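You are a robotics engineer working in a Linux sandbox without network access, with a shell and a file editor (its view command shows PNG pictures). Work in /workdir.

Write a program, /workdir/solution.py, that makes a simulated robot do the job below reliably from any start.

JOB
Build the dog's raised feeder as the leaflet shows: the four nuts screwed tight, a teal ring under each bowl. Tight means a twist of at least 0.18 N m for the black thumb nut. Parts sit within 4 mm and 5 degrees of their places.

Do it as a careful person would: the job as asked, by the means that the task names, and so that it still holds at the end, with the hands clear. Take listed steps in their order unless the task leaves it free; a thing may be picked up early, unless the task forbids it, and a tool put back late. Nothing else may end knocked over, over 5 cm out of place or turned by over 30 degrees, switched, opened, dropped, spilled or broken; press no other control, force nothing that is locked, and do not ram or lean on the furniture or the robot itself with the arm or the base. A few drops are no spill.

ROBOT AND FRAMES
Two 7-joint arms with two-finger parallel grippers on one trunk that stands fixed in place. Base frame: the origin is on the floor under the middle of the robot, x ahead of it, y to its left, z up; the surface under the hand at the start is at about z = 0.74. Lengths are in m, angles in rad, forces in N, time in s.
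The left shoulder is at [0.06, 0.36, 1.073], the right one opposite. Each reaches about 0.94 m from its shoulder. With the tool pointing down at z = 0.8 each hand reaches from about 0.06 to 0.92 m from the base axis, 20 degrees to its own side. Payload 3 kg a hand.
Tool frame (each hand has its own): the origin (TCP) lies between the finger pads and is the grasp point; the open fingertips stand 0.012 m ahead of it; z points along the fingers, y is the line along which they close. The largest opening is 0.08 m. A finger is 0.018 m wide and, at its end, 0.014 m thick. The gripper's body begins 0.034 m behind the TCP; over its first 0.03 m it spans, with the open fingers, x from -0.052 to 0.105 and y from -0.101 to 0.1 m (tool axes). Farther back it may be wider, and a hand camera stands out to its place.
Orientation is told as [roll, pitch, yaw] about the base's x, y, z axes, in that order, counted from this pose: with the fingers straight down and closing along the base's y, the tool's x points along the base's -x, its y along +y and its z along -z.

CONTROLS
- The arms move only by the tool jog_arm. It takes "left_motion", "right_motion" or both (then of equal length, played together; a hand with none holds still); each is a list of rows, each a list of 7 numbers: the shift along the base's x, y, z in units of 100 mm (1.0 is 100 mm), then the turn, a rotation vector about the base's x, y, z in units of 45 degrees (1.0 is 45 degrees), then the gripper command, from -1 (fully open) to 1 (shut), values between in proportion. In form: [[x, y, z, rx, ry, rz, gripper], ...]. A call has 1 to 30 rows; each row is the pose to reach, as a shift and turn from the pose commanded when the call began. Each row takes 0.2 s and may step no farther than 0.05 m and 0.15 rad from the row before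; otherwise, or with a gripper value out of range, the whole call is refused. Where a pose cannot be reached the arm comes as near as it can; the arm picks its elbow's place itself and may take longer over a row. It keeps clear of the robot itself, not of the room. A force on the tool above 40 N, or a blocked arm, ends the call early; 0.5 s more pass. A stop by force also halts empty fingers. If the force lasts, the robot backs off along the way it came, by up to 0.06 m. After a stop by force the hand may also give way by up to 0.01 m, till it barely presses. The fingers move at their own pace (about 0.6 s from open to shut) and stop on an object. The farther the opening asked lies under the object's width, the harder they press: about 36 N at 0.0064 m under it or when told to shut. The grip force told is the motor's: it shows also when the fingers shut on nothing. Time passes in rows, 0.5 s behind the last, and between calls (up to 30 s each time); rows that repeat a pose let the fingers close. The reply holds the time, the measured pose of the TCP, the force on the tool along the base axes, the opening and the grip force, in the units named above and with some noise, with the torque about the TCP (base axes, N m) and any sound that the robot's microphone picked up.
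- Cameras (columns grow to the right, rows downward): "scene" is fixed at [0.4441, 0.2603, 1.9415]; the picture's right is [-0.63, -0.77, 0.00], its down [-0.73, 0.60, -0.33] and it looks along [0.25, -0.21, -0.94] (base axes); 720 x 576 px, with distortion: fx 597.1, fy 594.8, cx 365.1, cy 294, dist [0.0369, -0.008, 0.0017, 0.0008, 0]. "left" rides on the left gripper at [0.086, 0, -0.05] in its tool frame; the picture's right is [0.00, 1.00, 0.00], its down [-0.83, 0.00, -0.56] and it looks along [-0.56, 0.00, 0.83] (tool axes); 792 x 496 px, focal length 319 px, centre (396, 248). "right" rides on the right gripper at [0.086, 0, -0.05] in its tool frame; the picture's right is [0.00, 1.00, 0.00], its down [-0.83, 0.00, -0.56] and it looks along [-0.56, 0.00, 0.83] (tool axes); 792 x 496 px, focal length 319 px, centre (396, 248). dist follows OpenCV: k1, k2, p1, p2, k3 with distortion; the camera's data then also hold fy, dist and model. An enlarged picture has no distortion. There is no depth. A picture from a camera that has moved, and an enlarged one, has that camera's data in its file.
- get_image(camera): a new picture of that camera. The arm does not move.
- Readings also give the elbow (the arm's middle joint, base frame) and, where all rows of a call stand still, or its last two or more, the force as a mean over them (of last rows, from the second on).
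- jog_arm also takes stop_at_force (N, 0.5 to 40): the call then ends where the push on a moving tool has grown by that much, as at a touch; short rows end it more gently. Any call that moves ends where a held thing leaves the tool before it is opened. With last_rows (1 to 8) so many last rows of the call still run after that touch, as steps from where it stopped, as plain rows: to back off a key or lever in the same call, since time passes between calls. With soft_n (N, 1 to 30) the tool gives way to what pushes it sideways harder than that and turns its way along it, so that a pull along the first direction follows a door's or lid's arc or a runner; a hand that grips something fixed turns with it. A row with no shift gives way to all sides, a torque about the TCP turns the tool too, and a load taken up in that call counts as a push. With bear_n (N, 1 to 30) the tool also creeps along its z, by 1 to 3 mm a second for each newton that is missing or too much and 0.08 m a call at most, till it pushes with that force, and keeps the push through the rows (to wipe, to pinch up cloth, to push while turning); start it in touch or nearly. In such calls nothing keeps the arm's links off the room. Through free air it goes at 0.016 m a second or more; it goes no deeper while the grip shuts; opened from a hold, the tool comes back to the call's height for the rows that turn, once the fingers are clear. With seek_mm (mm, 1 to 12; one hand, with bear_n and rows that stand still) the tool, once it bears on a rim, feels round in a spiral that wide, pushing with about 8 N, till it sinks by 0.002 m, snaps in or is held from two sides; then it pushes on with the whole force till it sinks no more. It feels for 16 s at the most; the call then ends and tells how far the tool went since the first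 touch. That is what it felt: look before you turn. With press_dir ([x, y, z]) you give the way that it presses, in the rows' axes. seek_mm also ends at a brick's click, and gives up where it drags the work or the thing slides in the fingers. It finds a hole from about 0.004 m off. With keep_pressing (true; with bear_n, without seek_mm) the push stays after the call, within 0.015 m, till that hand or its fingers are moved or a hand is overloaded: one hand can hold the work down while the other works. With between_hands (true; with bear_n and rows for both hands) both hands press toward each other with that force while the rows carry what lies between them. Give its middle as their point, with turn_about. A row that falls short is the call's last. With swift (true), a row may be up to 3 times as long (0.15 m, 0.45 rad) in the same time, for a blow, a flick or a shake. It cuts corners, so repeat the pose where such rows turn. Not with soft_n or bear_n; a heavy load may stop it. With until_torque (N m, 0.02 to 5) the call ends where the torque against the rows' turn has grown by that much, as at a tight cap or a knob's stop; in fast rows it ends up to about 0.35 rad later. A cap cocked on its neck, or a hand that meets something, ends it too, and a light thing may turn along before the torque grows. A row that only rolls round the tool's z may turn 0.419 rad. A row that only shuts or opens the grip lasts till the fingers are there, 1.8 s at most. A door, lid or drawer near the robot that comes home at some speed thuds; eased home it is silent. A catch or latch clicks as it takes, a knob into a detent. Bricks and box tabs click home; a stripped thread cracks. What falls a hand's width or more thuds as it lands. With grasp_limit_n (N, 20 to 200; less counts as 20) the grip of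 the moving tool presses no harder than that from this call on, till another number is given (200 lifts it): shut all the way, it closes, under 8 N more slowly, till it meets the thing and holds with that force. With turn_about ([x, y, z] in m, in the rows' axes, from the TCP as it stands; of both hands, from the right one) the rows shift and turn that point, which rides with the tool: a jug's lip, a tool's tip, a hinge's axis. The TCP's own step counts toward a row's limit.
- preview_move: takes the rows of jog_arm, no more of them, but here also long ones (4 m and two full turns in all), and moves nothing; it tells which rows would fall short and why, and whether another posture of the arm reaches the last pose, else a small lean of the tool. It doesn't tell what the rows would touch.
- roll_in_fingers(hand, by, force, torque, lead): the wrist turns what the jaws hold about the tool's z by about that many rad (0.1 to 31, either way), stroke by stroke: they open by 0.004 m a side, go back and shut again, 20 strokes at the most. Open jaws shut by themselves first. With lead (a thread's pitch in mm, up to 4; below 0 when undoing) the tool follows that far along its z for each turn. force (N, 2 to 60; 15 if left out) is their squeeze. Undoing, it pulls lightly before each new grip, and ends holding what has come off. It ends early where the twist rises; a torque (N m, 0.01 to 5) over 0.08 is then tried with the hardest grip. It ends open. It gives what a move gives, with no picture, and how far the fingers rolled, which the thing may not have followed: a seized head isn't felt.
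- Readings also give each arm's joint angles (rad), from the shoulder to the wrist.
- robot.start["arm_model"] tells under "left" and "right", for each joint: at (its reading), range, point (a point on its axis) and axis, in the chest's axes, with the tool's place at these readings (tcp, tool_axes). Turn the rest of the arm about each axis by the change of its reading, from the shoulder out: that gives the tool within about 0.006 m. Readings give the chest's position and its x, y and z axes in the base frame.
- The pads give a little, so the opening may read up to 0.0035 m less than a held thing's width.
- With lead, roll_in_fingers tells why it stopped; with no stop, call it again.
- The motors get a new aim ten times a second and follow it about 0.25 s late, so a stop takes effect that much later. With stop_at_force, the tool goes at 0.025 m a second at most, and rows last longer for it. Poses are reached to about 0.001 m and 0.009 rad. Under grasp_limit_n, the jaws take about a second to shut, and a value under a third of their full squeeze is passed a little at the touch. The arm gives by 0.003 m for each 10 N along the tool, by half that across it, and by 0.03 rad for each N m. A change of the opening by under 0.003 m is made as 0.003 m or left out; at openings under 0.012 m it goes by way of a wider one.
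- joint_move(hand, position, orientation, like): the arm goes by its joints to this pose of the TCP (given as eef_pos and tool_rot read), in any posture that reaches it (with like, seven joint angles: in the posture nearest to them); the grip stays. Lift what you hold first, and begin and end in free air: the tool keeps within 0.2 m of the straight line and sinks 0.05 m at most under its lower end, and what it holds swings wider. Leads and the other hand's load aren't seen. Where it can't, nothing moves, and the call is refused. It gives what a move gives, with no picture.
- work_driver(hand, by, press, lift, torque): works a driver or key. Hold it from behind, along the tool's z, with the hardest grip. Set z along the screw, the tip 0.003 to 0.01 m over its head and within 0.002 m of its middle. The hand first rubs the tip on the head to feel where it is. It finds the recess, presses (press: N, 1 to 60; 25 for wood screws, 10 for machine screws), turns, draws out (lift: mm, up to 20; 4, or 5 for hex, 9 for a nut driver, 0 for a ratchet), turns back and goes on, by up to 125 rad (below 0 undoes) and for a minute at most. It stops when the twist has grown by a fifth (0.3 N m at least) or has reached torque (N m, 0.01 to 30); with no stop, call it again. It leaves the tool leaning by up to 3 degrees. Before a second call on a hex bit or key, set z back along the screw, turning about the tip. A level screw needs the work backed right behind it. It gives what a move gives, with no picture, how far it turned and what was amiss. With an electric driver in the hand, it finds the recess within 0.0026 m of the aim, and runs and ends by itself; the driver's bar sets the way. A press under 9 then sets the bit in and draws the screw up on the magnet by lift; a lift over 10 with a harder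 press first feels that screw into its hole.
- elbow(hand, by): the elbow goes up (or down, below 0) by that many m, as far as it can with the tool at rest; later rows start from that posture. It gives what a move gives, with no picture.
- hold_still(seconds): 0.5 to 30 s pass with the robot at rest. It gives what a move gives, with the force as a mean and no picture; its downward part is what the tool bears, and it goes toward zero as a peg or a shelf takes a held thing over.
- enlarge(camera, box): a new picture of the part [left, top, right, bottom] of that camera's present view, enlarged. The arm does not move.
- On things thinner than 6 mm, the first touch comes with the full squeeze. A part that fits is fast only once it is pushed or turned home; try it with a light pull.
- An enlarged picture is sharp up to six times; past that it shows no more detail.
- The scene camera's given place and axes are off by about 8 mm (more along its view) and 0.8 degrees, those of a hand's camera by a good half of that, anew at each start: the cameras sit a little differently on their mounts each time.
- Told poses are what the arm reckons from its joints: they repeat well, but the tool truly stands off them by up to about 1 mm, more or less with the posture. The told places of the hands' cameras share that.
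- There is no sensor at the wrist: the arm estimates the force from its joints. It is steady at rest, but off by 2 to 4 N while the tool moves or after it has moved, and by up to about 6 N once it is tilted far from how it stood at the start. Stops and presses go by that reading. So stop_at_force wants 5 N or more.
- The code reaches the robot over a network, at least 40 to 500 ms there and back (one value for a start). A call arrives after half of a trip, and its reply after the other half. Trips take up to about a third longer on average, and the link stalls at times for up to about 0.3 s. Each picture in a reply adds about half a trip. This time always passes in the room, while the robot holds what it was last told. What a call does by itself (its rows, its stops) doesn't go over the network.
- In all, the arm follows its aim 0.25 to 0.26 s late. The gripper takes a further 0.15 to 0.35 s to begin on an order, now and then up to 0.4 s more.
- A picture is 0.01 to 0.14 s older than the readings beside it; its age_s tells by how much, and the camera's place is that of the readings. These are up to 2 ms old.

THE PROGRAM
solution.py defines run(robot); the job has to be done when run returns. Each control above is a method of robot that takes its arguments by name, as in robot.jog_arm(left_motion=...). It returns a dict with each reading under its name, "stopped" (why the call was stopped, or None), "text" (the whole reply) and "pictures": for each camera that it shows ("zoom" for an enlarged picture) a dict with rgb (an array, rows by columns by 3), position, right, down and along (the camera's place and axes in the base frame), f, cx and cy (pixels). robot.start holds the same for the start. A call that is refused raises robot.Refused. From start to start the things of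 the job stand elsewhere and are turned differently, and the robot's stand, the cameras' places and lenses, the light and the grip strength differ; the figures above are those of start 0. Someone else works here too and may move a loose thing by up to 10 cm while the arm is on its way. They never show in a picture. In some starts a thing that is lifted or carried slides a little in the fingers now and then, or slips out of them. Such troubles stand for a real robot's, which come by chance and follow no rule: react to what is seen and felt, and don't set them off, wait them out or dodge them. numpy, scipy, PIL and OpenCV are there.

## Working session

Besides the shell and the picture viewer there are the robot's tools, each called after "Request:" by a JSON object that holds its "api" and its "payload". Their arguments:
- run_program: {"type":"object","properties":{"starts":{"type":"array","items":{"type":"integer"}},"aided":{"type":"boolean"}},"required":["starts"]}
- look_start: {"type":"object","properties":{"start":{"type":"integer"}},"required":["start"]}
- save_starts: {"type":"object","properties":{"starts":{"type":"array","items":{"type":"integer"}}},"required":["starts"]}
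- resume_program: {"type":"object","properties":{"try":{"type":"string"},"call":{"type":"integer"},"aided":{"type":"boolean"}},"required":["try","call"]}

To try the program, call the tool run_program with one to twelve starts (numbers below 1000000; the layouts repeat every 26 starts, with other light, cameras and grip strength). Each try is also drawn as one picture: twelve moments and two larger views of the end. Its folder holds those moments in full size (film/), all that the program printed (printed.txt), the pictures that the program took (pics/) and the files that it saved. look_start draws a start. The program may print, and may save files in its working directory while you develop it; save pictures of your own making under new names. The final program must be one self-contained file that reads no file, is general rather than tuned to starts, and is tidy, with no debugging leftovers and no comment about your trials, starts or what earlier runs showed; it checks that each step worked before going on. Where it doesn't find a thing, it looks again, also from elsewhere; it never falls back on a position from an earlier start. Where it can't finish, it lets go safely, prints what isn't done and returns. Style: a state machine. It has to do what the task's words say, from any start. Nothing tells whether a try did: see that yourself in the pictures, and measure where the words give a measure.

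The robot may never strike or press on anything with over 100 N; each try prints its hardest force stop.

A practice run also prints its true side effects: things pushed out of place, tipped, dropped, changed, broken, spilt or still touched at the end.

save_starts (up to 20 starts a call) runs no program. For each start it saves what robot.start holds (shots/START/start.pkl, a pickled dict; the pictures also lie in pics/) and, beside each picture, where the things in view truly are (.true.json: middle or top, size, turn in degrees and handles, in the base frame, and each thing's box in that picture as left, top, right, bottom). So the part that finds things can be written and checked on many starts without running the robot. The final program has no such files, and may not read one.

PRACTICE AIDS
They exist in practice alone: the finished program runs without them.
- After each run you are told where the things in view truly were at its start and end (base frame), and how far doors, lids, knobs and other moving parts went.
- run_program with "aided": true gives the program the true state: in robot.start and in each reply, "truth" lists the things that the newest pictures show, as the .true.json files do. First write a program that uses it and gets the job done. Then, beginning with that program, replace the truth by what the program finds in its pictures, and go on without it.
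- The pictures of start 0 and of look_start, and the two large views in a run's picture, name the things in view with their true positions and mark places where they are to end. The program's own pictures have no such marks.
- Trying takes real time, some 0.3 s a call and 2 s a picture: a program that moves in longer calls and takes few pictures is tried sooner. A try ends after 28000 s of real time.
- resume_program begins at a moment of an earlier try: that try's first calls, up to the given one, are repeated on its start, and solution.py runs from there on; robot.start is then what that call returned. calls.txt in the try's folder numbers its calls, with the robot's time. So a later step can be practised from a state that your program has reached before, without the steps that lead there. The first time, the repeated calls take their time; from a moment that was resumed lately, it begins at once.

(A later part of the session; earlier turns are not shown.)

```bash
cd /workdir/dev; cat src/d_scan.py src/e_rig.py; cat z_dev.py
```

```text
# ---------------------------------------------------------------- taking stock

AREA = (0.53, 1.0), (-0.58, 0.66)


def resting(kind, pose, floor):
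    """The pose made to rest squarely on the floor."""
    stance = kind.stances[abs(lean(kind.stances) - lean(pose)).argmin()]
    righting = turn(unit(np.cross(Z, pose[:3, 2])), lean(stance) - lean(pose))
    return frame((*at(pose)[:2], floor + at(stance)[2])) @ righting @ frame(axes=pose[:3, :3])


def levelled(kind, pose, floor):
    """The pose made to rest squarely on the floor, as far as it nearly does."""
    square = resting(kind, pose, floor)
    if abs(lean(square) - lean(pose)) > (10 if kind.small else 1.2) * DEG:
        return pose
    return square if abs(at(square)[2] - at(pose)[2]) < 4 * MM else above(square, at(pose)[2])


def floors(kind, bench, points):
    """The height of the ground that a thing of this kind would rest on at each point."""
    if kind.slab:
        return np.full(len(points), BOARD if kind is PLATE else TABLE)
    level = ground(points, columns([part for part in bench.parts if part.kind.slab]))
    return level if kind.small else np.maximum(level, BOARD)


def find_near(part, bench, views):
    """The pose of a loose part that is within some mm of where it was seen, and how well it matches.
    A leg or nut may turn out to be in another stance."""
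    kind, floor = part.kind, floors(part.kind, bench, at(part.pose)[None])[0]
    best_of = functools.partial(settle_near, kind, views=views, reach=8 * MM, firm=True)
    fits = [settle(kind, part.pose, views, firm=True), best_of(part.pose), best_of(resting(kind, part.pose, floor))]
    if kind.small:
        others = map(best_of, frame((*at(part.pose)[:2], floor)) @ kind.stances)
        fits += [(pose, score - 0.05) for pose, score in others if score > kind.sure + 0.05]
    pose, score = best_fit(kind, fits, views)
    return levelled(kind, pose, floor), score


def landings(kind, obstacles):
    """For each place, the pose in which a ring or bowl would lie lowest on the things there."""
    xs, ys = (span(*limits, kind.step) for limits in AREA)
    places, margin = grid(xs, ys, [0]), int(kind.radius / kind.step) + 4
    relief = np.float32(ground(places, obstacles)).reshape(len(xs), len(ys))
    shifts = sliding_window_view(np.pad(relief, margin, constant_values=TABLE), relief.shape)
    axes = [way * tilt * DEG for tilt in (3, 6, 10, 15, 20, 26, 33, 41, 50) for way in SPINS[::2, :3, 0]]
    tilts, heights = turn(np.array([0 * X] + axes)), []
    for points in np.float32(carry(tilts, kind.underside)):
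        rows, cols = np.rint(points[:, :2] / kind.step).astype(int).T + margin
        heights.append((shifts[rows, cols] - points[:, 2, None, None]).max(0).ravel())
    return shifted(tilts[np.argmin(heights, 0)], places + np.outer(np.min(heights, 0), Z))


def find_loose(kind, bench, views, known):
    """Adds to the bench the loose things of a kind: first where they were, then anywhere on the
    ground, then fallen onto other things."""
    def add(fits):
        for pose, _ in fits:
            if bench.missing(kind) and bench.apart(kind, pose):
                bench.parts.append(Part(kind, levelled(kind, pose, floors(kind, bench, at(pose)[None])[0])))
                cover(views, kind, pose)

    for memory in known.loose(kind) + known.seated(kind):
        pose, score = best_fit(kind, [settle(kind, memory.pose, views)], views)
        if score > kind.sure + 0.05:
            add([(pose, score)])
    if bench.missing(kind):
        places = grid(*(span(*limits, kind.step) for limits in AREA), [0])
        places[:, 2] = floors(kind, bench, places)
        if kind is PLATE:
            places = np.r_[places, places - 13 * MM * Z]
        solid = (BASE, PARTS_BOARD) if kind.slab else (BOWL, LEG, NUT, kind)
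        for column in columns(bench.loose(*solid) + bench.seated(*solid)):
            places = places[beside(places, column) > 10 * MM]
        add(search(kind, views, promising(kind, views, places), bench.missing(kind), kind.sure))
    if bench.missing(kind) and known.parts and kind.underside is not None:
        unseen = [part for part in known.parts if part.kind is not kind and bench.missing(part.kind)]
        poses = coloured(kind, views, landings(kind, columns(bench.parts + unseen)))
        add(search(kind, views, poses[bench.apart(kind, poses)], bench.missing(kind), kind.sure + 0.12))


def find_in_seats(kind, bench, views, known):
    """Adds to the bench the things of a kind that are in their seats. A nut that was screwed down,
    and a ring with a bowl over it, are still there."""
    for seat in bench.free_seats(kind):
        was = next((part for part in known.seated(kind) if part.seat == seat.seat), None)
        bowls = columns(bench.loose(BOWL) + bench.seated(BOWL))
        hidden = kind is RING and any(beside(at(seat.pose), bowl) < 20 * MM for bowl in bowls)
        if was and (hidden or was.down) or find_seated(kind, seat.pose, views):
            bench.parts.append(replace(was or seat, pose=seat.pose))
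            cover(views, kind, seat.pose)


def find_frame(known, views):
    """A bench with the base, and with the top and the legs under it if the top is on."""
    bench = Bench([], known.spoiled)
    if len(known.seated(LEG)) == LEG.count:
        bare = [view.copy() for view in views]
        for part in known.seated(NUT, RING, BOWL):
            cover(bare, part.kind, part.pose)
        tops = [settle(PLATE, known.seat(PLATE, 0).pose, bare)]
        if tops[0][1] < FAINT and known.seated(PLATE):
            places = grid(*(span(*limits, PLATE.step) for limits in AREA), [PLATE_TOP - 24 * MM])
            tops = search(PLATE, views, promising(PLATE, views, places), 1, FAINT)
        for pose, score in tops:
            if score > FAINT and abs(at(pose)[2] - PLATE_TOP) < 8 * MM and lean(pose) < 3.5 * DEG:
                yaw = heading(known.base.pose) + wrapped(2 * (heading(pose) - heading(known.base.pose))) / 2
                bench.parts = [Part(BASE, frame((*at(pose)[:2], BASE_TOP)) @ turn(Z, yaw))]
                bench.parts += bench.free_seats(LEG) + bench.free_seats(PLATE)
                cover(views, PLATE, pose)
                return bench
    find_loose(BASE, bench, views, known)
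    return bench


def recognise(known, views):
    """A new bench from the pictures, helped by what was known before."""
    bench = find_frame(known, views)
    if not bench.parts:
        return bench
    top_on = bench.seated(PLATE)
    find_in_seats(NUT if top_on else LEG, bench, views, known)
    for kind in (PLATE, BOWL, RING, PARTS_BOARD, BOWL_BOARD, LEG, NUT):
        if top_on and kind in (BOWL, RING):
            find_in_seats(kind, bench, views, known)
        find_loose(kind, bench, views, known)
    return bench


# ---------------------------------------------------------------- the robot

FINGER_WHITE = np.concatenate(both_fingers(MM * grid([9], span(11.5, 13, 0.5), span(-4, 7, 1)), OPEN))


class Trouble(Exception):
    """A step did not go as planned."""


def between(hand, start, goal, shares):
    """Poses on the straight way, rolling the way round that the wrist allows."""
    a, b = (np.r_[place, swing, roll + bearing]
            for place, swing, roll, bearing in (coordinates(hand, pose) for pose in (start, goal)))
    steps = a + np.outer(shares, b - a)
    return frame(steps[:, :3]) @ turn(steps[:, 3:6]) @ turn(Z, steps[:, 6]) @ DOWN


def steps_needed(hand, start, goal, speed):
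    way = between(hand, start, goal, span(0, 1, 0.1))
    turning = max(norm(turn_between(a, b)) for a, b in zip(way, way[1:])) / 0.1
    return max(norm(at(goal) - at(start)) / (0.2 * speed), turning / 0.14)


def eased(steps):
    """Shares of the way that start and end gently and grow by 1 / steps at most."""
    for count in itertools.count(1):
        sizes = np.minimum(0.4 * np.minimum(np.arange(count, 0, -1), np.arange(1, count + 1)), 1)
        if sizes.sum() >= steps:
            return np.cumsum(sizes) / sizes.sum()


class Rig:
    """Both arms with their cameras."""

    def __init__(self, robot):
        self.robot, self.now = robot, robot.start
        self.aim = {hand: self.tool(hand) for hand in HANDS}
        self.jaws = dict.fromkeys(HANDS, OPEN)
        self.lenses = {}

    def read(self, hand, what):
        return np.asarray(self.now[f"{hand}_{what}"], float)

    def tool(self, hand):
        axes = Rotation.from_euler("xyz", self.read(hand, "tool_rot")).as_matrix()
        return frame(self.read(hand, "eef_pos"), axes) @ DOWN

    def rows(self, hand, poses):
        start, twist, rows = self.aim[hand], np.zeros(3), []
        for pose in poses:
            short = turn_between(start, pose)
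            twist = min(short, short - 2 * np.pi * unit(short), key=lambda way: norm(way - twist))
            shift, jaws = at(pose) - at(start), 1 - 2 * self.jaws[hand] / OPEN
            rows.append([*map(float, np.r_[shift / 0.1, twist / (45 * DEG), jaws])])
        return rows

    def act(self, control, aims, **arguments):
        """Runs a control and keeps track of the poses commanded. Returns why it stopped, if it did."""
        self.now = getattr(self.robot, control)(**arguments)
        stopped = self.now["stopped"]
        for hand, aim in aims.items():
            tool = self.tool(hand)
            arrived = norm(at(tool) - at(aim)) < 2.5 * MM and norm(turn_between(aim, tool)) < 0.025
            self.aim[hand] = between(hand, aim, tool, [0.3])[0] if arrived and not stopped else tool
        return stopped

    def jog(self, paths, **options):
        rows = {f"{hand}_motion": self.rows(hand, path) for hand, path in paths.items()}
        return self.act("jog_arm", {hand: path[-1] for hand, path in paths.items()}, **rows, **options)

    def move(self, goals, speed=0.24, **options):
        """Takes hands straight to their goals. Returns whether a touch that was watched for ended it."""
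        shares = eased(max(steps_needed(hand, self.aim[hand], goal, speed) for hand, goal in goals.items()))
        paths = {hand: between(hand, self.aim[hand], goal, shares) for hand, goal in goals.items()}
        for first in range(0, len(shares), 30):
            stopped = self.jog({hand: path[first:first + 30] for hand, path in paths.items()}, **options)
            if stopped and "as much as was asked" in stopped:
                return True
            if stopped:
                raise Trouble(stopped)
        return False

    def grip(self, hands, opening):
        self.jaws.update(dict.fromkeys(hands, opening))
        self.jog({hand: [self.aim[hand]] for hand in hands})

    def screw(self, hand, torque):
        """Turns the nut between the fingers down its thread. Returns the twist at which that ended."""
        for _ in range(5):
            self.now = self.robot.roll_in_fingers(hand=hand, by=31, force=15, torque=torque, lead=1.25)
            self.aim[hand], stopped = self.tool(hand), self.now["stopped"]
            if stopped:
                slipped_at = re.search(r"slip.* ([\d.]+) N m", stopped)
                return torque if "rose to the torque" in stopped else float(slipped_at[1]) if slipped_at else 0.0
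        return 0.0

    def unwind(self, hand, goal):
        """Goes to an upright pose nearby, and back to the arm's posture at the start."""
        self.act("joint_move", {hand: goal}, hand=hand, position=at(goal).tolist(),
                 orientation=[0, 0, float(heading(goal @ DOWN))], like=list(self.robot.start[f"{hand}_joint angles"]))

    def view(self, hand, picture):
        view = View(picture, *self.lenses[hand])
        for corners in np.concatenate(both_fingers(FINGER_BLOCKS, self.read(hand, "width"))):
            view.hide(carry(view.tool, corners))
        return view

    def look(self, hand):
        return self.view(hand, self.robot.get_image(camera=hand)["pictures"][hand])

    def enlarge(self, hand, view, points, border=10):
        """An enlarged picture of the part of the hand's present view that holds these points."""
        pixels = view.project(points)
        low, high = pixels.min(0) - border, pixels.max(0) + border
        size = view.size * np.clip(((high - low) / view.size).max(), 1 / 6, 1)
        corner = np.clip((low + high - size) / 2, 0, view.size - size)
        box = [int(value) for value in (*corner, *(corner + size))]
        return self.robot.enlarge(camera=hand, box=box)["pictures"]["zoom"]

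    def calibrate(self, hand):
        """Finds how the hand's camera sits and its colour cast, from its open fingers."""
        view = View(self.robot.get_image(camera=hand)["pictures"][hand])
        mount, _ = find_mount([view], OPEN)
        view.eye = view.tool @ mount
        zooms = [View(self.enlarge(hand, view, carry(view.tool, edges.reshape(-1, 3))))
                 for edges in both_fingers(FINGER_EDGES, OPEN)]
        mount, found = find_mount(zooms + [view], OPEN, mount)
        view.eye = view.tool @ mount
        self.lenses[hand] = mount, np.median(sample(view.tint(), view.project(carry(view.tool, FINGER_WHITE))), 0)
        return found


# ---- dev wrapper
import pickle, time, traceback
SKIP_SCREW = True
INJECT = {}
DROP={}; import random
_N={BASE:'feeder base',PLATE:'feeder top',LEG:'white leg',NUT:'black thumb nut',RING:'teal ring',BOWL:'small steel bowl',PARTS_BOARD:'grey parts board',BOWL_BOARD:'grey bowl board'}
class Spy:
    def __init__(s,r): s.r=r; s.start=r.start; s.Refused=r.Refused; s.truth=[]; s.n={}; s.f=open('log.txt','w'); s.clock=0; s.rec=[]; s.calls=0; s.elb={h:[9,-9,9] for h in HANDS}
    def log(s,*a): print(*a,file=s.f,flush=True)
    def __getattr__(s,name):
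        def call(**k):
            cut=None
            if name=='jog_arm' and DROP.get('rows') is not None and JOB.carrying and JOB.plan.hand+'_motion' in k:
                key=JOB.plan.hand+'_motion'; rows=k[key]
                if DROP['rows']<len(rows):
                    cut=DROP['rows']; DROP['rows']=None; INJECT[JOB.plan.part.kind.name]-=1; w=JOB.plan.part.kind.jaws(JOB.plan.hold)[1]
                    rows=(rows+[rows[-1]]*4)[:min(cut+4,30)]; k[key]=[x[:6]+[1-2*w/OPEN] if i>=cut else x for i,x in enumerate(rows)]
                else: DROP['rows']-=len(rows)
            r=getattr(s.r,name)(**k); s.calls+=1
            if cut is not None:
                r=s.r.jog_arm(**{key:[[0.,0.,0.,0.,0.,0.,1.]]}); s.calls+=1; r=dict(r,stopped='injected drop'); s.log('   DROPPED at',np.round(r[JOB.plan.hand+'_eef_pos'],3))
            pass; s.clock=r.get('clock',s.clock)
            for c in r.get('pictures',{}): s.n[c]=s.n.get(c,0)+1
            if name=='get_image' and r.get('truth'): s.truth=r['truth']
            for h in HANDS:
                if h+'_elbow' in r: e=r[h+'_elbow']; E=s.elb[h]; s.elb[h]=[min(E[0],e[1]),max(E[1],e[1]),min(E[2],e[2])]
            if name in('jog_arm','roll_in_fingers','joint_move'):
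                std=('clock','left_','right_','chest',"left joints allow","right joints allow")
                x=[l[:110] for l in r['text'].split('\n') if l and not l.startswith(std)]
                if x: s.log('     |',s.calls,name,' ; '.join(x),{h[0]:(np.round(r[h+'_eef_pos'],4).tolist(),r[h+'_contact_force']) for h in HANDS if h+'_motion' in k or k.get('hand')==h})
            return r
        return call
def _off(kind,pose):
    c=at(pose)+pose[:3,2]*{BASE:0.0394,PLATE:-0.005}.get(kind,0)
    T=[t for t in SPY.truth if t['name']==_N[kind]]
    if not T: return 'no truth'
    t=min(T,key=lambda t:norm(t['centre']-c)); o='err %s tilt %s/%.1f'%(((c-t['centre'])*1e3).round(1),t['tilt'],lean(pose)/DEG)
    return o+(' dyaw %.1f'%(wrapped(4*(heading(pose)-t['yaw']*DEG))/4/DEG) if kind.slab else '')
def _wrap(name,after,owner=None):
    f=getattr(owner,name) if owner else globals()[name]
    def g(*a,**k):
        r=f(*a,**k); after(r,*a,**k); return r
    setattr(owner,name,g) if owner else globals().__setitem__(name,g)
LAST={}
_wrap('fit',lambda r,*a,**k:LAST.update(found=round(r[1],2),pose=r[0]))
_wrap('match',lambda r,*a,**k:LAST.update(match=round(float(r.max()),2) if len(r) else 0))
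_wrap('find_near',lambda r,part,bench,views:SPY.log('   part',part.kind.name,'score %.2f'%r[1],'moved',((at(r[0])-at(part.pose))*1e3).round(1),_off(part.kind,r[0])))
_wrap('find_hold',lambda r,kind,hold,views,m:SPY.log('   hold',kind.name,LAST['found'],'NONE' if r is hold else ('moved %s rot %s '%(((at(r)-at(hold))*1e3).round(1),(turn_between(hold,r)/DEG).round(1))+_off(kind,views[0].tool@r)),'| planned',_off(kind,views[0].tool@hold)))
_wrap('find_seated',lambda r,kind,seat,views:(len(views)<4 or r) and SPY.log('   seated',kind.name,bool(r),LAST['found'],LAST['match'],((at(LAST['pose'])-at(seat))*1e3).round(1),_off(kind,LAST['pose'])))
_wrap('find_slab',lambda r,slab,views,spot:SPY.log('   frame',LAST['found'],'NONE' if r is None else 'moved %s %.2f %s'%(((at(r)-at(slab.pose))*1e3).round(1),(heading(r)-heading(slab.pose))/DEG,_off(slab.kind,r))))
_wrap('find_rod',lambda r,tip,view:SPY.log('   rod',LAST['found'],LAST['match'],'NONE' if r is None else 'OPEN' if r is tip else 'moved %s'%((r-tip)*1e3).round(1)))
_wrap('ease_home',lambda r,job:SPY.log('   eased',job.plan.part.kind.name,'c%d'%SPY.calls,'z %.1f'%(1e3*(at(job.rig.tool(job.plan.hand)@job.plan.hold)[2]-at(job.plan.target.pose)[2])),job.rig.read(job.plan.hand,'contact_force'),job.rig.read(job.plan.hand,'torque')),Job)
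_wrap('calibrate',lambda r,rig,h:SPY.log('   cal',h,round(r,2)),Rig)
_wrap('feel',lambda r,job,goals,*a:SPY.log('   touch %.1f'%(1e3*(at(job.rig.tool(list(goals)[0]))[2]-FINGERTIPS-NUT_TOP)),job.rig.read(list(goals)[0],'contact_force')) if a==(0.01,6) else r>0.002 and SPY.log('   feel short %.1f'%(r*1e3)),Job)
_wrap('recognise',lambda r,known,views:SPY.log('   found',len(views),' '.join('%s%s(%d,%d,%d%s)'%(p.kind.name[0] if not p.kind.slab else p.kind.name[:2].upper(),'' if p.seat is None else p.seat,*(at(p.pose)*1e3).round(),',L%d'%(lean(p.pose)/DEG) if lean(p.pose)>.01 else '') for p in r.parts),'\n   odd:',[(p.kind.name,_off(p.kind,p.pose)) for p in r.loose(*ORDER) if lean(p.pose)>(.01 if p.kind.small else .2) or at(p.pose)[2]>.79],'\n   true:',[(t['name'][:3],[round(1e3*c) for c in t['centre']],t['tilt']) for t in SPY.truth if t['name'] in [_N[k] for k in ORDER] and t['tilt']>3]))
def _pack(p): return (p.kind.name,p.pose,p.seat,p.tight)
def _state(name):
    f=getattr(Job,name)
    def g(job):
        pl=job.plan; t=time.time()
        SPY.rec.append(dict(state=name,n=dict(SPY.n),calls=SPY.calls,lenses=dict(job.rig.lenses),parts=[_pack(p) for p in job.bench.parts],width={h:float(job.rig.read(h,'width')) for h in HANDS},plan=pl and dict(hand=pl.hand,part=_pack(pl.part),target=_pack(pl.target),pick=pl.pick,hold=pl.hold,put=pl.put)))
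        pickle.dump(SPY.rec,open('rec.pkl','wb'))
        if name=='fetch':
            DROP['rows']=None; kn=pl.part.kind.name
            if INJECT.get(kn,0)>0 and quarters(pl.part.pose)==0 and RND.random()<0.85 and at(pl.part.pose)[2]<0.8: DROP['rows']=RND.randint(*{'ring':(12,25),'bowl':(12,27),'top':(5,28)}.get(kn,(4,20)))
        if name=='lower': DROP['rows']=None
        if name=='decide' and INJECT and job.bench.parts and not any(job.bench.free_seats(k) for k in ORDER[:1+max(i for i,k in enumerate(ORDER) if k.name in INJECT)]): return State.FINISH
        if name=='fetch': SPY.log('FETCH t%.0f c%d'%(SPY.clock,SPY.calls),pl.hand,pl.part.kind.name,at(pl.part.pose).round(3),'->',pl.target.seat,at(pl.target.pose).round(3),'cost %.1f tilt %.0f'%(pl.cost,np.arccos(min(1,-pl.pick[2,2]))/DEG))
        elif name not in('decide','carry','lower','release'): SPY.log(name.upper(),'t%.0f c%d'%(SPY.clock,SPY.calls))
        try: return f(job)
        except (Trouble,SPY.Refused) as e: SPY.log('TROUBLE',name,e,'t%.0f c%d'%(SPY.clock,SPY.calls)); raise
        except Exception: SPY.log('CRASH',traceback.format_exc()); raise
    setattr(Job,name,g)
for _s in State: _state(_s.name.lower())
if SKIP_SCREW:
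    def _skip(job):
        for n in job.bench.seated(NUT): n.tight=n.down=True
        return State.DECIDE
    Job.tighten=_skip
def run(robot):
    global SPY,JOB,RND,MOST_TROUBLES
    if INJECT: MOST_TROUBLES=24
    RND=random.Random(str(robot.start['left_eef_pos'])); SPY=Spy(robot); JOB=job=Job(SPY); job.run()
    SPY.log('END t%.0f c%d'%(SPY.clock,SPY.calls),job.undone(),'troubles',job.troubles,'elbows',{h:np.round(e,2).tolist() for h,e in SPY.elb.items()})
```

```bash
cd /workdir/dev; cat src/d_plan.py
```

```text
# ---------------------------------------------------------------- room and reach

@dataclass(eq=False)
class Part:
    kind: Kind
    pose: np.ndarray
    seat: int = None  # which of its kind's seats it is in
    tries: int = 0    # how often a nut has been screwed
    down: bool = False
    tight: bool = False


def columns(parts):
    """The room that the parts take, as upright columns with rounded corners: rows of x, y, heading,
    half length, half width, corner radius, the offset and the radius of openings, top."""
    rows, solid = [], Kind.hollow
    for part in parts:
        kind, pose = part.kind, part.pose
        top, way = carry(pose, kind.body)[:, 2].max(), heading(pose)
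        if kind.slab:
            rows.append((*at(pose)[:2], way, *kind.body[-1, :2], 0, *kind.hollow, top))
        else:
            x, y = pose[:2, 2] * kind.body[:, 2].max()
            rows.append((*at(pose)[:2], np.arctan2(y, x), np.hypot(x, y), 0, kind.radius, *kind.hollow, top))
        if kind is BASE:
            rows += [(x, y, 0, 0, 0, 4 * MM, *solid, z) for x, y, z in carry(pose, ROD_TIPS)]
        if kind is PARTS_BOARD:
            rows += [(x, y, way, 7 * MM, 0.092, 0, *solid, z) for x, y, z in carry(pose, RISERS)]
    return np.reshape(rows, (-1, 9))


def beside(points, column, hollow=False):
    """The level distance of points from a column, with its openings or without; below zero inside it."""
    x, y, way, length, width, radius, offset, opening, _ = column
    spot = (points[..., 0] - x + 1j * (points[..., 1] - y)) * np.exp(-1j * way)
    distance = corner_distance(abs(spot.real) - length, abs(spot.imag) - width) - radius
    if hollow and opening > 0:
        return np.maximum(distance, opening - np.hypot(spot.real, abs(spot.imag) - offset))
    return distance


def corner_distance(a, b):
    return np.hypot(np.maximum(a, 0), np.maximum(b, 0)) + np.minimum(np.maximum(a, b), 0)


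def ground(points, obstacles):
    """The height of what lies under each point."""
    level = np.full(points.shape[:-1], TABLE)
    for column in obstacles:
        level = np.where(beside(points, column, True) < 0, np.maximum(level, column[-1]), level)
    return level


def clearance(points, radii, obstacles, enough=30 * MM):
    """For each set of balls, its least distance from the obstacles. The height of a bare point
    (a fingertip) is well known, and so counts three times."""
    worth, bottoms = np.where(radii > 0, 1, 3), points[..., 2] - radii
    least = np.minimum(((points[..., 2] - TABLE) * worth - radii).min(1), enough)
    for column in obstacles:
        sets, balls = np.nonzero((bottoms < column[-1] + enough) & (least[:, None] > 3 * MM))
        near = points[sets, balls]
        distance = corner_distance(beside(near, column, True), (near[:, 2] - column[-1]) * worth[balls])
        np.minimum.at(least, sets, distance - radii[balls])
    return least


def balls(x, y, z, radius):
    """Balls (x, y, z, radius) that fill a box given in mm."""
    middles = [span(low + radius, high - radius, 1.2 * radius) for low, high in (x, y, z)]
    return MM * grid(*middles, [radius])


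HAND = np.concatenate([
    balls((-24, 24), (-104, 104), (-64, -32), 10), balls((-32, 32), (-104, 104), (-112, -58), 17),
    balls((-55, -26), (-20, 20), (-83, -40), 8), balls((72, 110), (-23, 23), (-83, -45), 19),
    balls((25, 85), (-14, 14), (-96, -68), 14), balls((-30, 30), (-100, 100), (-160, -100), 30),
    balls((-46, 46), (-46, 46), (-290, -90), 46)])
FINGER = MM * np.array([(x, y, z) for x in (-9, 0, 9) for y, z in (
    (0, 12), (7, 12), (14, 12), (15, 3), (16, -6), (22, -14), (27, -22), (29, -30))])
SHOULDERS = {"left": np.array([0.06, 0.36, 1.073]), "right": np.array([0.06, -0.36, 1.073])}
SIDES = {"left": 1, "right": -1}


WRIST = MM * np.array([(0, y, 0, 52) for y in (-80, -50, -20, 10, 38)]
                      + [(x, -90, 0, 36) for x in (-50, -80, -110, -140)])


def wrist(hand, tools):
    """The wrist's pose at these poses of the tool: x leads away from the shoulder, y along its joint."""
    along = tools[:, :3, 2]
    flange = at(tools) - 0.207 * along
    joint = unit(np.cross(flange - SHOULDERS[hand], along))
    place = flange - 0.088 * np.cross(along, joint)
    way = unit(place - SHOULDERS[hand])
    return frame(place, np.stack([way, joint, np.cross(way, joint)], -1))


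def hand_clearance(hand, tools, opening, obstacles):
    fingers = np.concatenate(both_fingers(FINGER, opening))
    points = [carry(tools, np.r_[HAND[:, :3], fingers]), carry(wrist(hand, tools), WRIST[:, :3])]
    return clearance(np.concatenate(points, 1), np.r_[HAND[:, 3], 0 * fingers[:, 0], WRIST[:, 3]], obstacles)


def coordinates(hand, tools):
    """Tool poses as place, swing of the fingers away from straight down, roll about them as the
    wrist counts it, and the bearing from the shoulder."""
    along, out = tools[..., :3, 2], at(tools) - SHOULDERS[hand]
    swing = unit(np.cross(-Z, along)) * np.arccos(np.clip(-along[..., 2:], -1, 1))
    bearing, middle = np.arctan2(out[..., 1], out[..., 0]), -45 * DEG * SIDES[hand]
    roll = wrapped(heading(inv(turn(swing)) @ tools @ DOWN) - bearing - middle) + middle
    return at(tools), swing, roll, bearing


def strain(hand, tools):
    """How near the arm comes to its limits at each pose; infinite beyond them."""
    wrists = wrist(hand, tools)
    length, way = norm(at(wrists) - SHOULDERS[hand], axis=1), wrists[:, :3, 0]
    elbow = np.arccos(np.clip((length ** 2 + 0.0475) / (0.786 * length), -1, 1))
    bend = np.arccos(np.clip((way * tools[:, :3, 2]).sum(1), -1, 1)) - elbow + 21 * DEG
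    roll = SIDES[hand] * coordinates(hand, tools)[2]
    slack = np.array([(0.7205 - length) / (10 * MM), bend / (12 * DEG),
                      (164 * DEG - abs(roll + 45 * DEG)) / (30 * DEG), -tools[:, 2, 2] / 0.2 - 2])
    cost = (np.maximum(slack, 0.1) ** -2).sum(0) + 0.1 * abs(roll)
    return np.where((slack > 0.3).all(0), cost, np.inf)


def easiest(hand, tools, extra, opening, obstacles):
    """The index and cost of the tool pose that is best for reach, for room and for an extra cost."""
    lowest = at(tools)[:, 2] + (tools[:, 2, :3] @ HAND[:, :3].T - HAND[:, 3]).min(1)
    able = np.flatnonzero((lowest > TABLE + 3 * MM) & (tools[:, 2, 2] < -0.4))
    best, least = 0, np.inf
    if not len(able):
        return best, least
    floor = np.full(len(tools), np.inf)
    floor[able] = extra[able] + (strain(hand, tools[able]) + strain(hand, shifted(tools[able], 0.08 * Z))) / 2
    nearby = [column for column in obstacles if beside(at(tools[0]), column) < 0.28]
    for some in np.array_split(np.argsort(floor), len(tools) // 32 + 1):
        some = some[floor[some] < least]
        if not len(some):
            break
        room = hand_clearance(hand, tools[some], opening, nearby)
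        cost = floor[some] + np.where(room > 3 * MM, (12 * MM / np.maximum(room, MM)) ** 2, np.inf)
        if cost.min() < least:
            best, least = some[cost.argmin()], cost.min()
    return best, least


# ---------------------------------------------------------------- plans

UPRIGHT_REACH = 0.79
RAISES = MM * np.array([0, 2, 4, 6, 8])


@dataclass(eq=False)
class Transfer:
    """One hand takes a part and puts it down at a target."""
    cost: float
    hand: str
    part: Part
    pick: np.ndarray    # the tool's pose
    hold: np.ndarray    # the part's pose in the tool's frame
    put: np.ndarray     # the tool's pose
    target: Part
    misses: int = 0

    @property
    def onto_rods(self):
        return self.target.seat is not None and self.part.kind in (LEG, PLATE, NUT)


def cheapest(plans):
    return min(filter(None, plans), key=lambda plan: plan.cost, default=None)


@dataclass(eq=False)
class Bench:
    """What is known of the things on the table, and how to move them."""
    parts: list = field(default_factory=list)
    spoiled: list = field(default_factory=list)  # poses of the tool that led to trouble

    def loose(self, *kinds):
        return [part for part in self.parts if part.kind in kinds and part.seat is None]

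    def seated(self, *kinds):
        return [part for part in self.parts if part.kind in kinds and part.seat is not None]

    def missing(self, kind):
        return kind.count - len(self.loose(kind) + self.seated(kind))

    @property
    def base(self):
        return self.loose(BASE)[0]

    def apart(self, kind, poses):
        """Whether a thing at each pose would be another one than those known of its kind."""
        places = np.reshape([at(part.pose) for part in self.parts if part.kind is kind], (-1, 3))
        return (norm(at(poses)[..., None, :] - places, axis=-1) > 18 * MM).all(-1)

    def seat(self, kind, number):
        return Part(kind, self.base.pose @ frame(kind.seats[number]), number)

    def free_seats(self, kind):
        taken = [part.seat for part in self.seated(kind)]
        return [self.seat(kind, number) for number in range(kind.count) if number not in taken]

    def nut_to_screw(self):
        """A nut that has just been put on; once all are on, each that is not yet tight in turn."""
        due = [nut for nut in self.seated(NUT) if not nut.tight and not (nut.tries and self.free_seats(NUT))]
        return min(due, key=lambda nut: nut.tries, default=None)

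    def obstacles(self, without=None):
        return columns([part for part in self.parts if part is not without])

    def changed(self, old, new):
        return Bench([part for part in self.parts if part is not old] + [new], self.spoiled)

    def move_base(self, pose):
        change = pose @ inv(self.base.pose)
        for part in [self.base, *self.seated(*ORDER)]:
            part.pose = change @ part.pose

    def shortfall(self):
        """How far the base has to come nearer for a hand to stand upright over each rod."""
        tips = carry(self.base.pose, ROD_TIPS)
        limits = [x + np.sqrt(np.maximum(UPRIGHT_REACH ** 2 - (tips[:, 1] - y) ** 2, 0))
                  for x, y, _ in SHOULDERS.values()]
        distance = (tips[:, 0] - np.max(limits, 0)).max()
        return distance if distance > 6 * MM else 0.0

    def drawn_base(self):
        return Part(BASE, shifted(self.base.pose, -self.shortfall() * X))

    def in_the_way(self, part):
        return beside(carry(part.pose, part.kind.body), columns([self.drawn_base()])[0]).min() < 8 * MM

    def with_top_on(self):
        """The bench as it will be when the base is near and carries the legs and the top."""
        later = Bench(self.loose(PARTS_BOARD, BOWL_BOARD, NUT, RING, BOWL) + [self.drawn_base()])
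        later.parts += [seat for kind in (LEG, PLATE, NUT) for seat in later.free_seats(kind)]
        return later

    def wariness(self, tools):
        """An extra cost for poses like those that led to trouble, at whatever height."""
        misfits = (tools - bad for bad in self.spoiled)
        return sum(4.0 * (norm(at(misfit)[:, :2], axis=1) < 0.02) * (norm(misfit[:, :3, :3], axis=(1, 2)) < 0.3)
                   for misfit in misfits)

    def takings(self, part, grips, ideal):
        """The ways to take a part, first those whose tilt is nearest to the ideal one: the grip's cost,
        the whole cost, the hand, the tool's pose and the part's pose in the tool's frame.
        A lying nut may be taken askew: the jaws turn it straight."""
        kind, obstacles = part.kind, self.obstacles(part)
        grips = sorted([(((tilt - ideal) / 30) ** 2 + 3 * endwise(grip), grip) for tilt, grip in grips],
                       key=itemgetter(0))
        skews = np.array([0, -25, 25] if kind is NUT and quarters(part.pose) == 1 else [0]) * DEG
        turned = frame(at(part.pose)) @ turn(Z, skews)[:, None] @ frame(-at(part.pose))
        twins = flat(turned @ (part.pose if kind.slab else squared(part.pose)) @ kind.twins)
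        askew = np.repeat(skews != 0, len(kind.twins))
        shorts, ups = grid([0, 8 * MM, 13 * MM][:2 + kind.small], RAISES[:2] if kind is RING else RAISES).T[..., None]
        for (price, grip), hand in itertools.product(grips, HANDS):
            level = abs((twins @ grip)[:, 2, 1]) < 0.42
            tools = twins[level] @ grip
            picks = flat(shifted(tools, ups[..., None] * Z - shorts[..., None] * tools[:, :3, 2] * [1, 1, 0]))
            extra = np.ravel(ups / (10 * MM) + shorts / (5 * MM) + 8 * askew[level]) + self.wariness(picks)
            best, cost = easiest(hand, picks, extra, kind.jaws(inv(grip))[1], obstacles)
            if np.isfinite(cost):
                yield price, price + cost, hand, picks[best], inv(picks[best]) @ twins[level][best % len(tools)]

    def giving(self, hand, part, hold, target, near, loyalty=0.1):
        """The cost and the tool's pose for putting a held part at its target, rolled little from near.
        A nut that is only put aside may be let go on a slant: it tips into its stance."""
        kind, aside = part.kind, target.seat is None
        drops = RAISES / 2 + MM if aside else kind.drop + RAISES * (5 if kind is LEG else 1)
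        steps, slants = grid(range(len(drops)), [0, -1, 1] if aside and kind is NUT else [0]).T
        puts = target.pose @ kind.twins @ inv(hold) @ turn(Y, slants * 20 * DEG)[:, None]
        puts = flat(shifted(puts, (drops[steps] + 2.5 * MM * abs(slants))[:, None, None] * Z))
        rolling = abs(coordinates(hand, puts)[2] - coordinates(hand, near)[2])
        dropping = steps * (0.5 if kind is LEG else 2) + 5 * abs(slants)
        extra = np.repeat(dropping, len(kind.twins)) + loyalty * rolling + self.wariness(puts)
        best, cost = easiest(hand, puts, extra, kind.jaws(hold)[1], self.obstacles(part))
        return cost, puts[best]

    def transfers(self, part, targets, slack=np.inf, ideal=0):
        """For each target the best way to move the part there, or None; it stops looking when
        no grip is left that could come within the slack of the best way of all."""
        plans, costs = [None] * len(targets), np.full(len(targets), np.inf)
        for price, taking, hand, pick, hold in self.takings(part, part.kind.grips if targets else [], ideal):
            if price + 1 > min(costs.max(), costs.min() + slack):
                break
            for index in np.flatnonzero(taking + 0.5 < np.minimum(costs, costs.min() + slack)):
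                giving, put = self.giving(hand, part, hold, targets[index], pick)
                if taking + giving < costs[index]:
                    costs[index] = taking + giving
                    plans[index] = Transfer(costs[index], hand, part, pick, hold, put, targets[index])
        return plans

    def handy(self, part):
        """Whether a leg or nut is easy to take with a hand that leans: to reach far, or to right the part."""
        tilt = (30, 45, 135)[quarters(part.pose)]
        leaning = [grip for grip in part.kind.grips if grip[0] == tilt]
        return any(cost < (3.5 if tilt == 30 else 7) for _, cost, *_ in self.takings(part, leaning, tilt))

    def ready(self, part):
        """Whether a leg or nut can go on from where it is: into a seat, or to be righted further."""
        seats = self.free_seats(part.kind)
        if (quarters(part.pose) or not seats) and self.handy(part):
            return True
        return any(self.transfers(part, seats, slack=0))

    def mounting(self, kind):
        """The easiest transfer of the best pairing of loose parts and free seats.
        What lies on the frame goes first."""
        seats = self.free_seats(kind)
        table = [self.transfers(part, seats) for part in self.loose(kind)]
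        pairings = ([plans[seat] for plans, seat in zip(table, order)]
                    for order in itertools.permutations(range(len(seats)), len(table)))
        plans = min(pairings, key=lambda plans: sum(min(plan.cost, 50) if plan else 60 for plan in plans))
        high = [plan for plan in plans if plan and at(plan.part.pose)[2] > PLATE_TOP - 25 * MM]
        return cheapest(high or plans)

    def spots(self, part, board, later):
        """Places on a board to put a part down, now and for later; the roomiest first."""
        inner, level = board.kind.body[-1, :2] - 0.7 * part.kind.radius - 12 * MM, at(board.pose)[2]
        points = carry(board.pose, grid(*(span(-half, half, 6 * MM) for half in inner), [0]))
        things = np.r_[self.obstacles(part), later.obstacles(part)]
        room = np.min([beside(points, thing) - 0.5 * (thing[-1] - level) - part.kind.radius
                       for thing in things if thing[-1] > level + 4 * MM], 0)
        merit = np.minimum(room, 25 * MM) - 0.05 * abs(points[:, 0] - 0.68)
        while room.max() > 0:
            best = points[np.where(room > 0, merit, -1).argmax()]
            room[norm(points - best, axis=1) < 30 * MM] = 0
            yield best

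    def parking(self, part, later):
        """A transfer of a leg or nut to a place where it will be ready later, as near upright as can be."""
        def suits(pose):
            target = Part(kind, pose)
            level = np.ptp(ground(carry(pose, 1.2 * kind.body), obstacles)) < 2 * MM
            return level and later.changed(part, target).ready(target)

        kind, now, obstacles = part.kind, quarters(part.pose), self.obstacles(part)
        spots = [list(itertools.islice((spot for spot in self.spots(part, board, later)
                                        if suits(frame(spot) @ kind.stances[0])), 8))
                 for board in self.loose(PARTS_BOARD, BOWL_BOARD, BASE)]
        for wanted in range(max(now - 1, 0), now + 1 - later.ready(part)):
            poses = [frame(spot) @ stance for some in spots for spot in some[:3 if wanted == 1 else 8]
                     for stance in kind.stances if quarters(stance) == wanted]
            targets = [Part(kind, pose) for pose in poses if not wanted or suits(pose)]
            plan = cheapest(self.transfers(part, targets, slack=0, ideal=45 * (now + wanted)))
            if plan:
                return plan
        return None

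    def next_transfer(self):
        """The transfer to do next. Nuts that the base or the top would get in the way of move first."""
        kind = next(kind for kind in ORDER if self.free_seats(kind))
        plans = []
        if kind in (LEG, PLATE):
            later = self.with_top_on()
            plans = [self.parking(nut, later) for nut in self.loose(NUT) if not later.handy(nut)]
        if kind is not PLATE or not any(plans) and not self.shortfall():
            plans.append(self.mounting(kind))
        plan = cheapest(plans)
        if self.shortfall() and kind in (LEG, PLATE):
            blocked = any(map(self.in_the_way, self.loose(LEG, NUT)))
            if plan is None and kind is LEG and blocked:
                return cheapest(self.parking(leg, self) for leg in self.loose(LEG) if self.in_the_way(leg))
            return plan if plan and (blocked or plan.cost < 4) else None
        return plan or cheapest(self.parking(part, self) for part in self.loose(kind) if kind.small)
```

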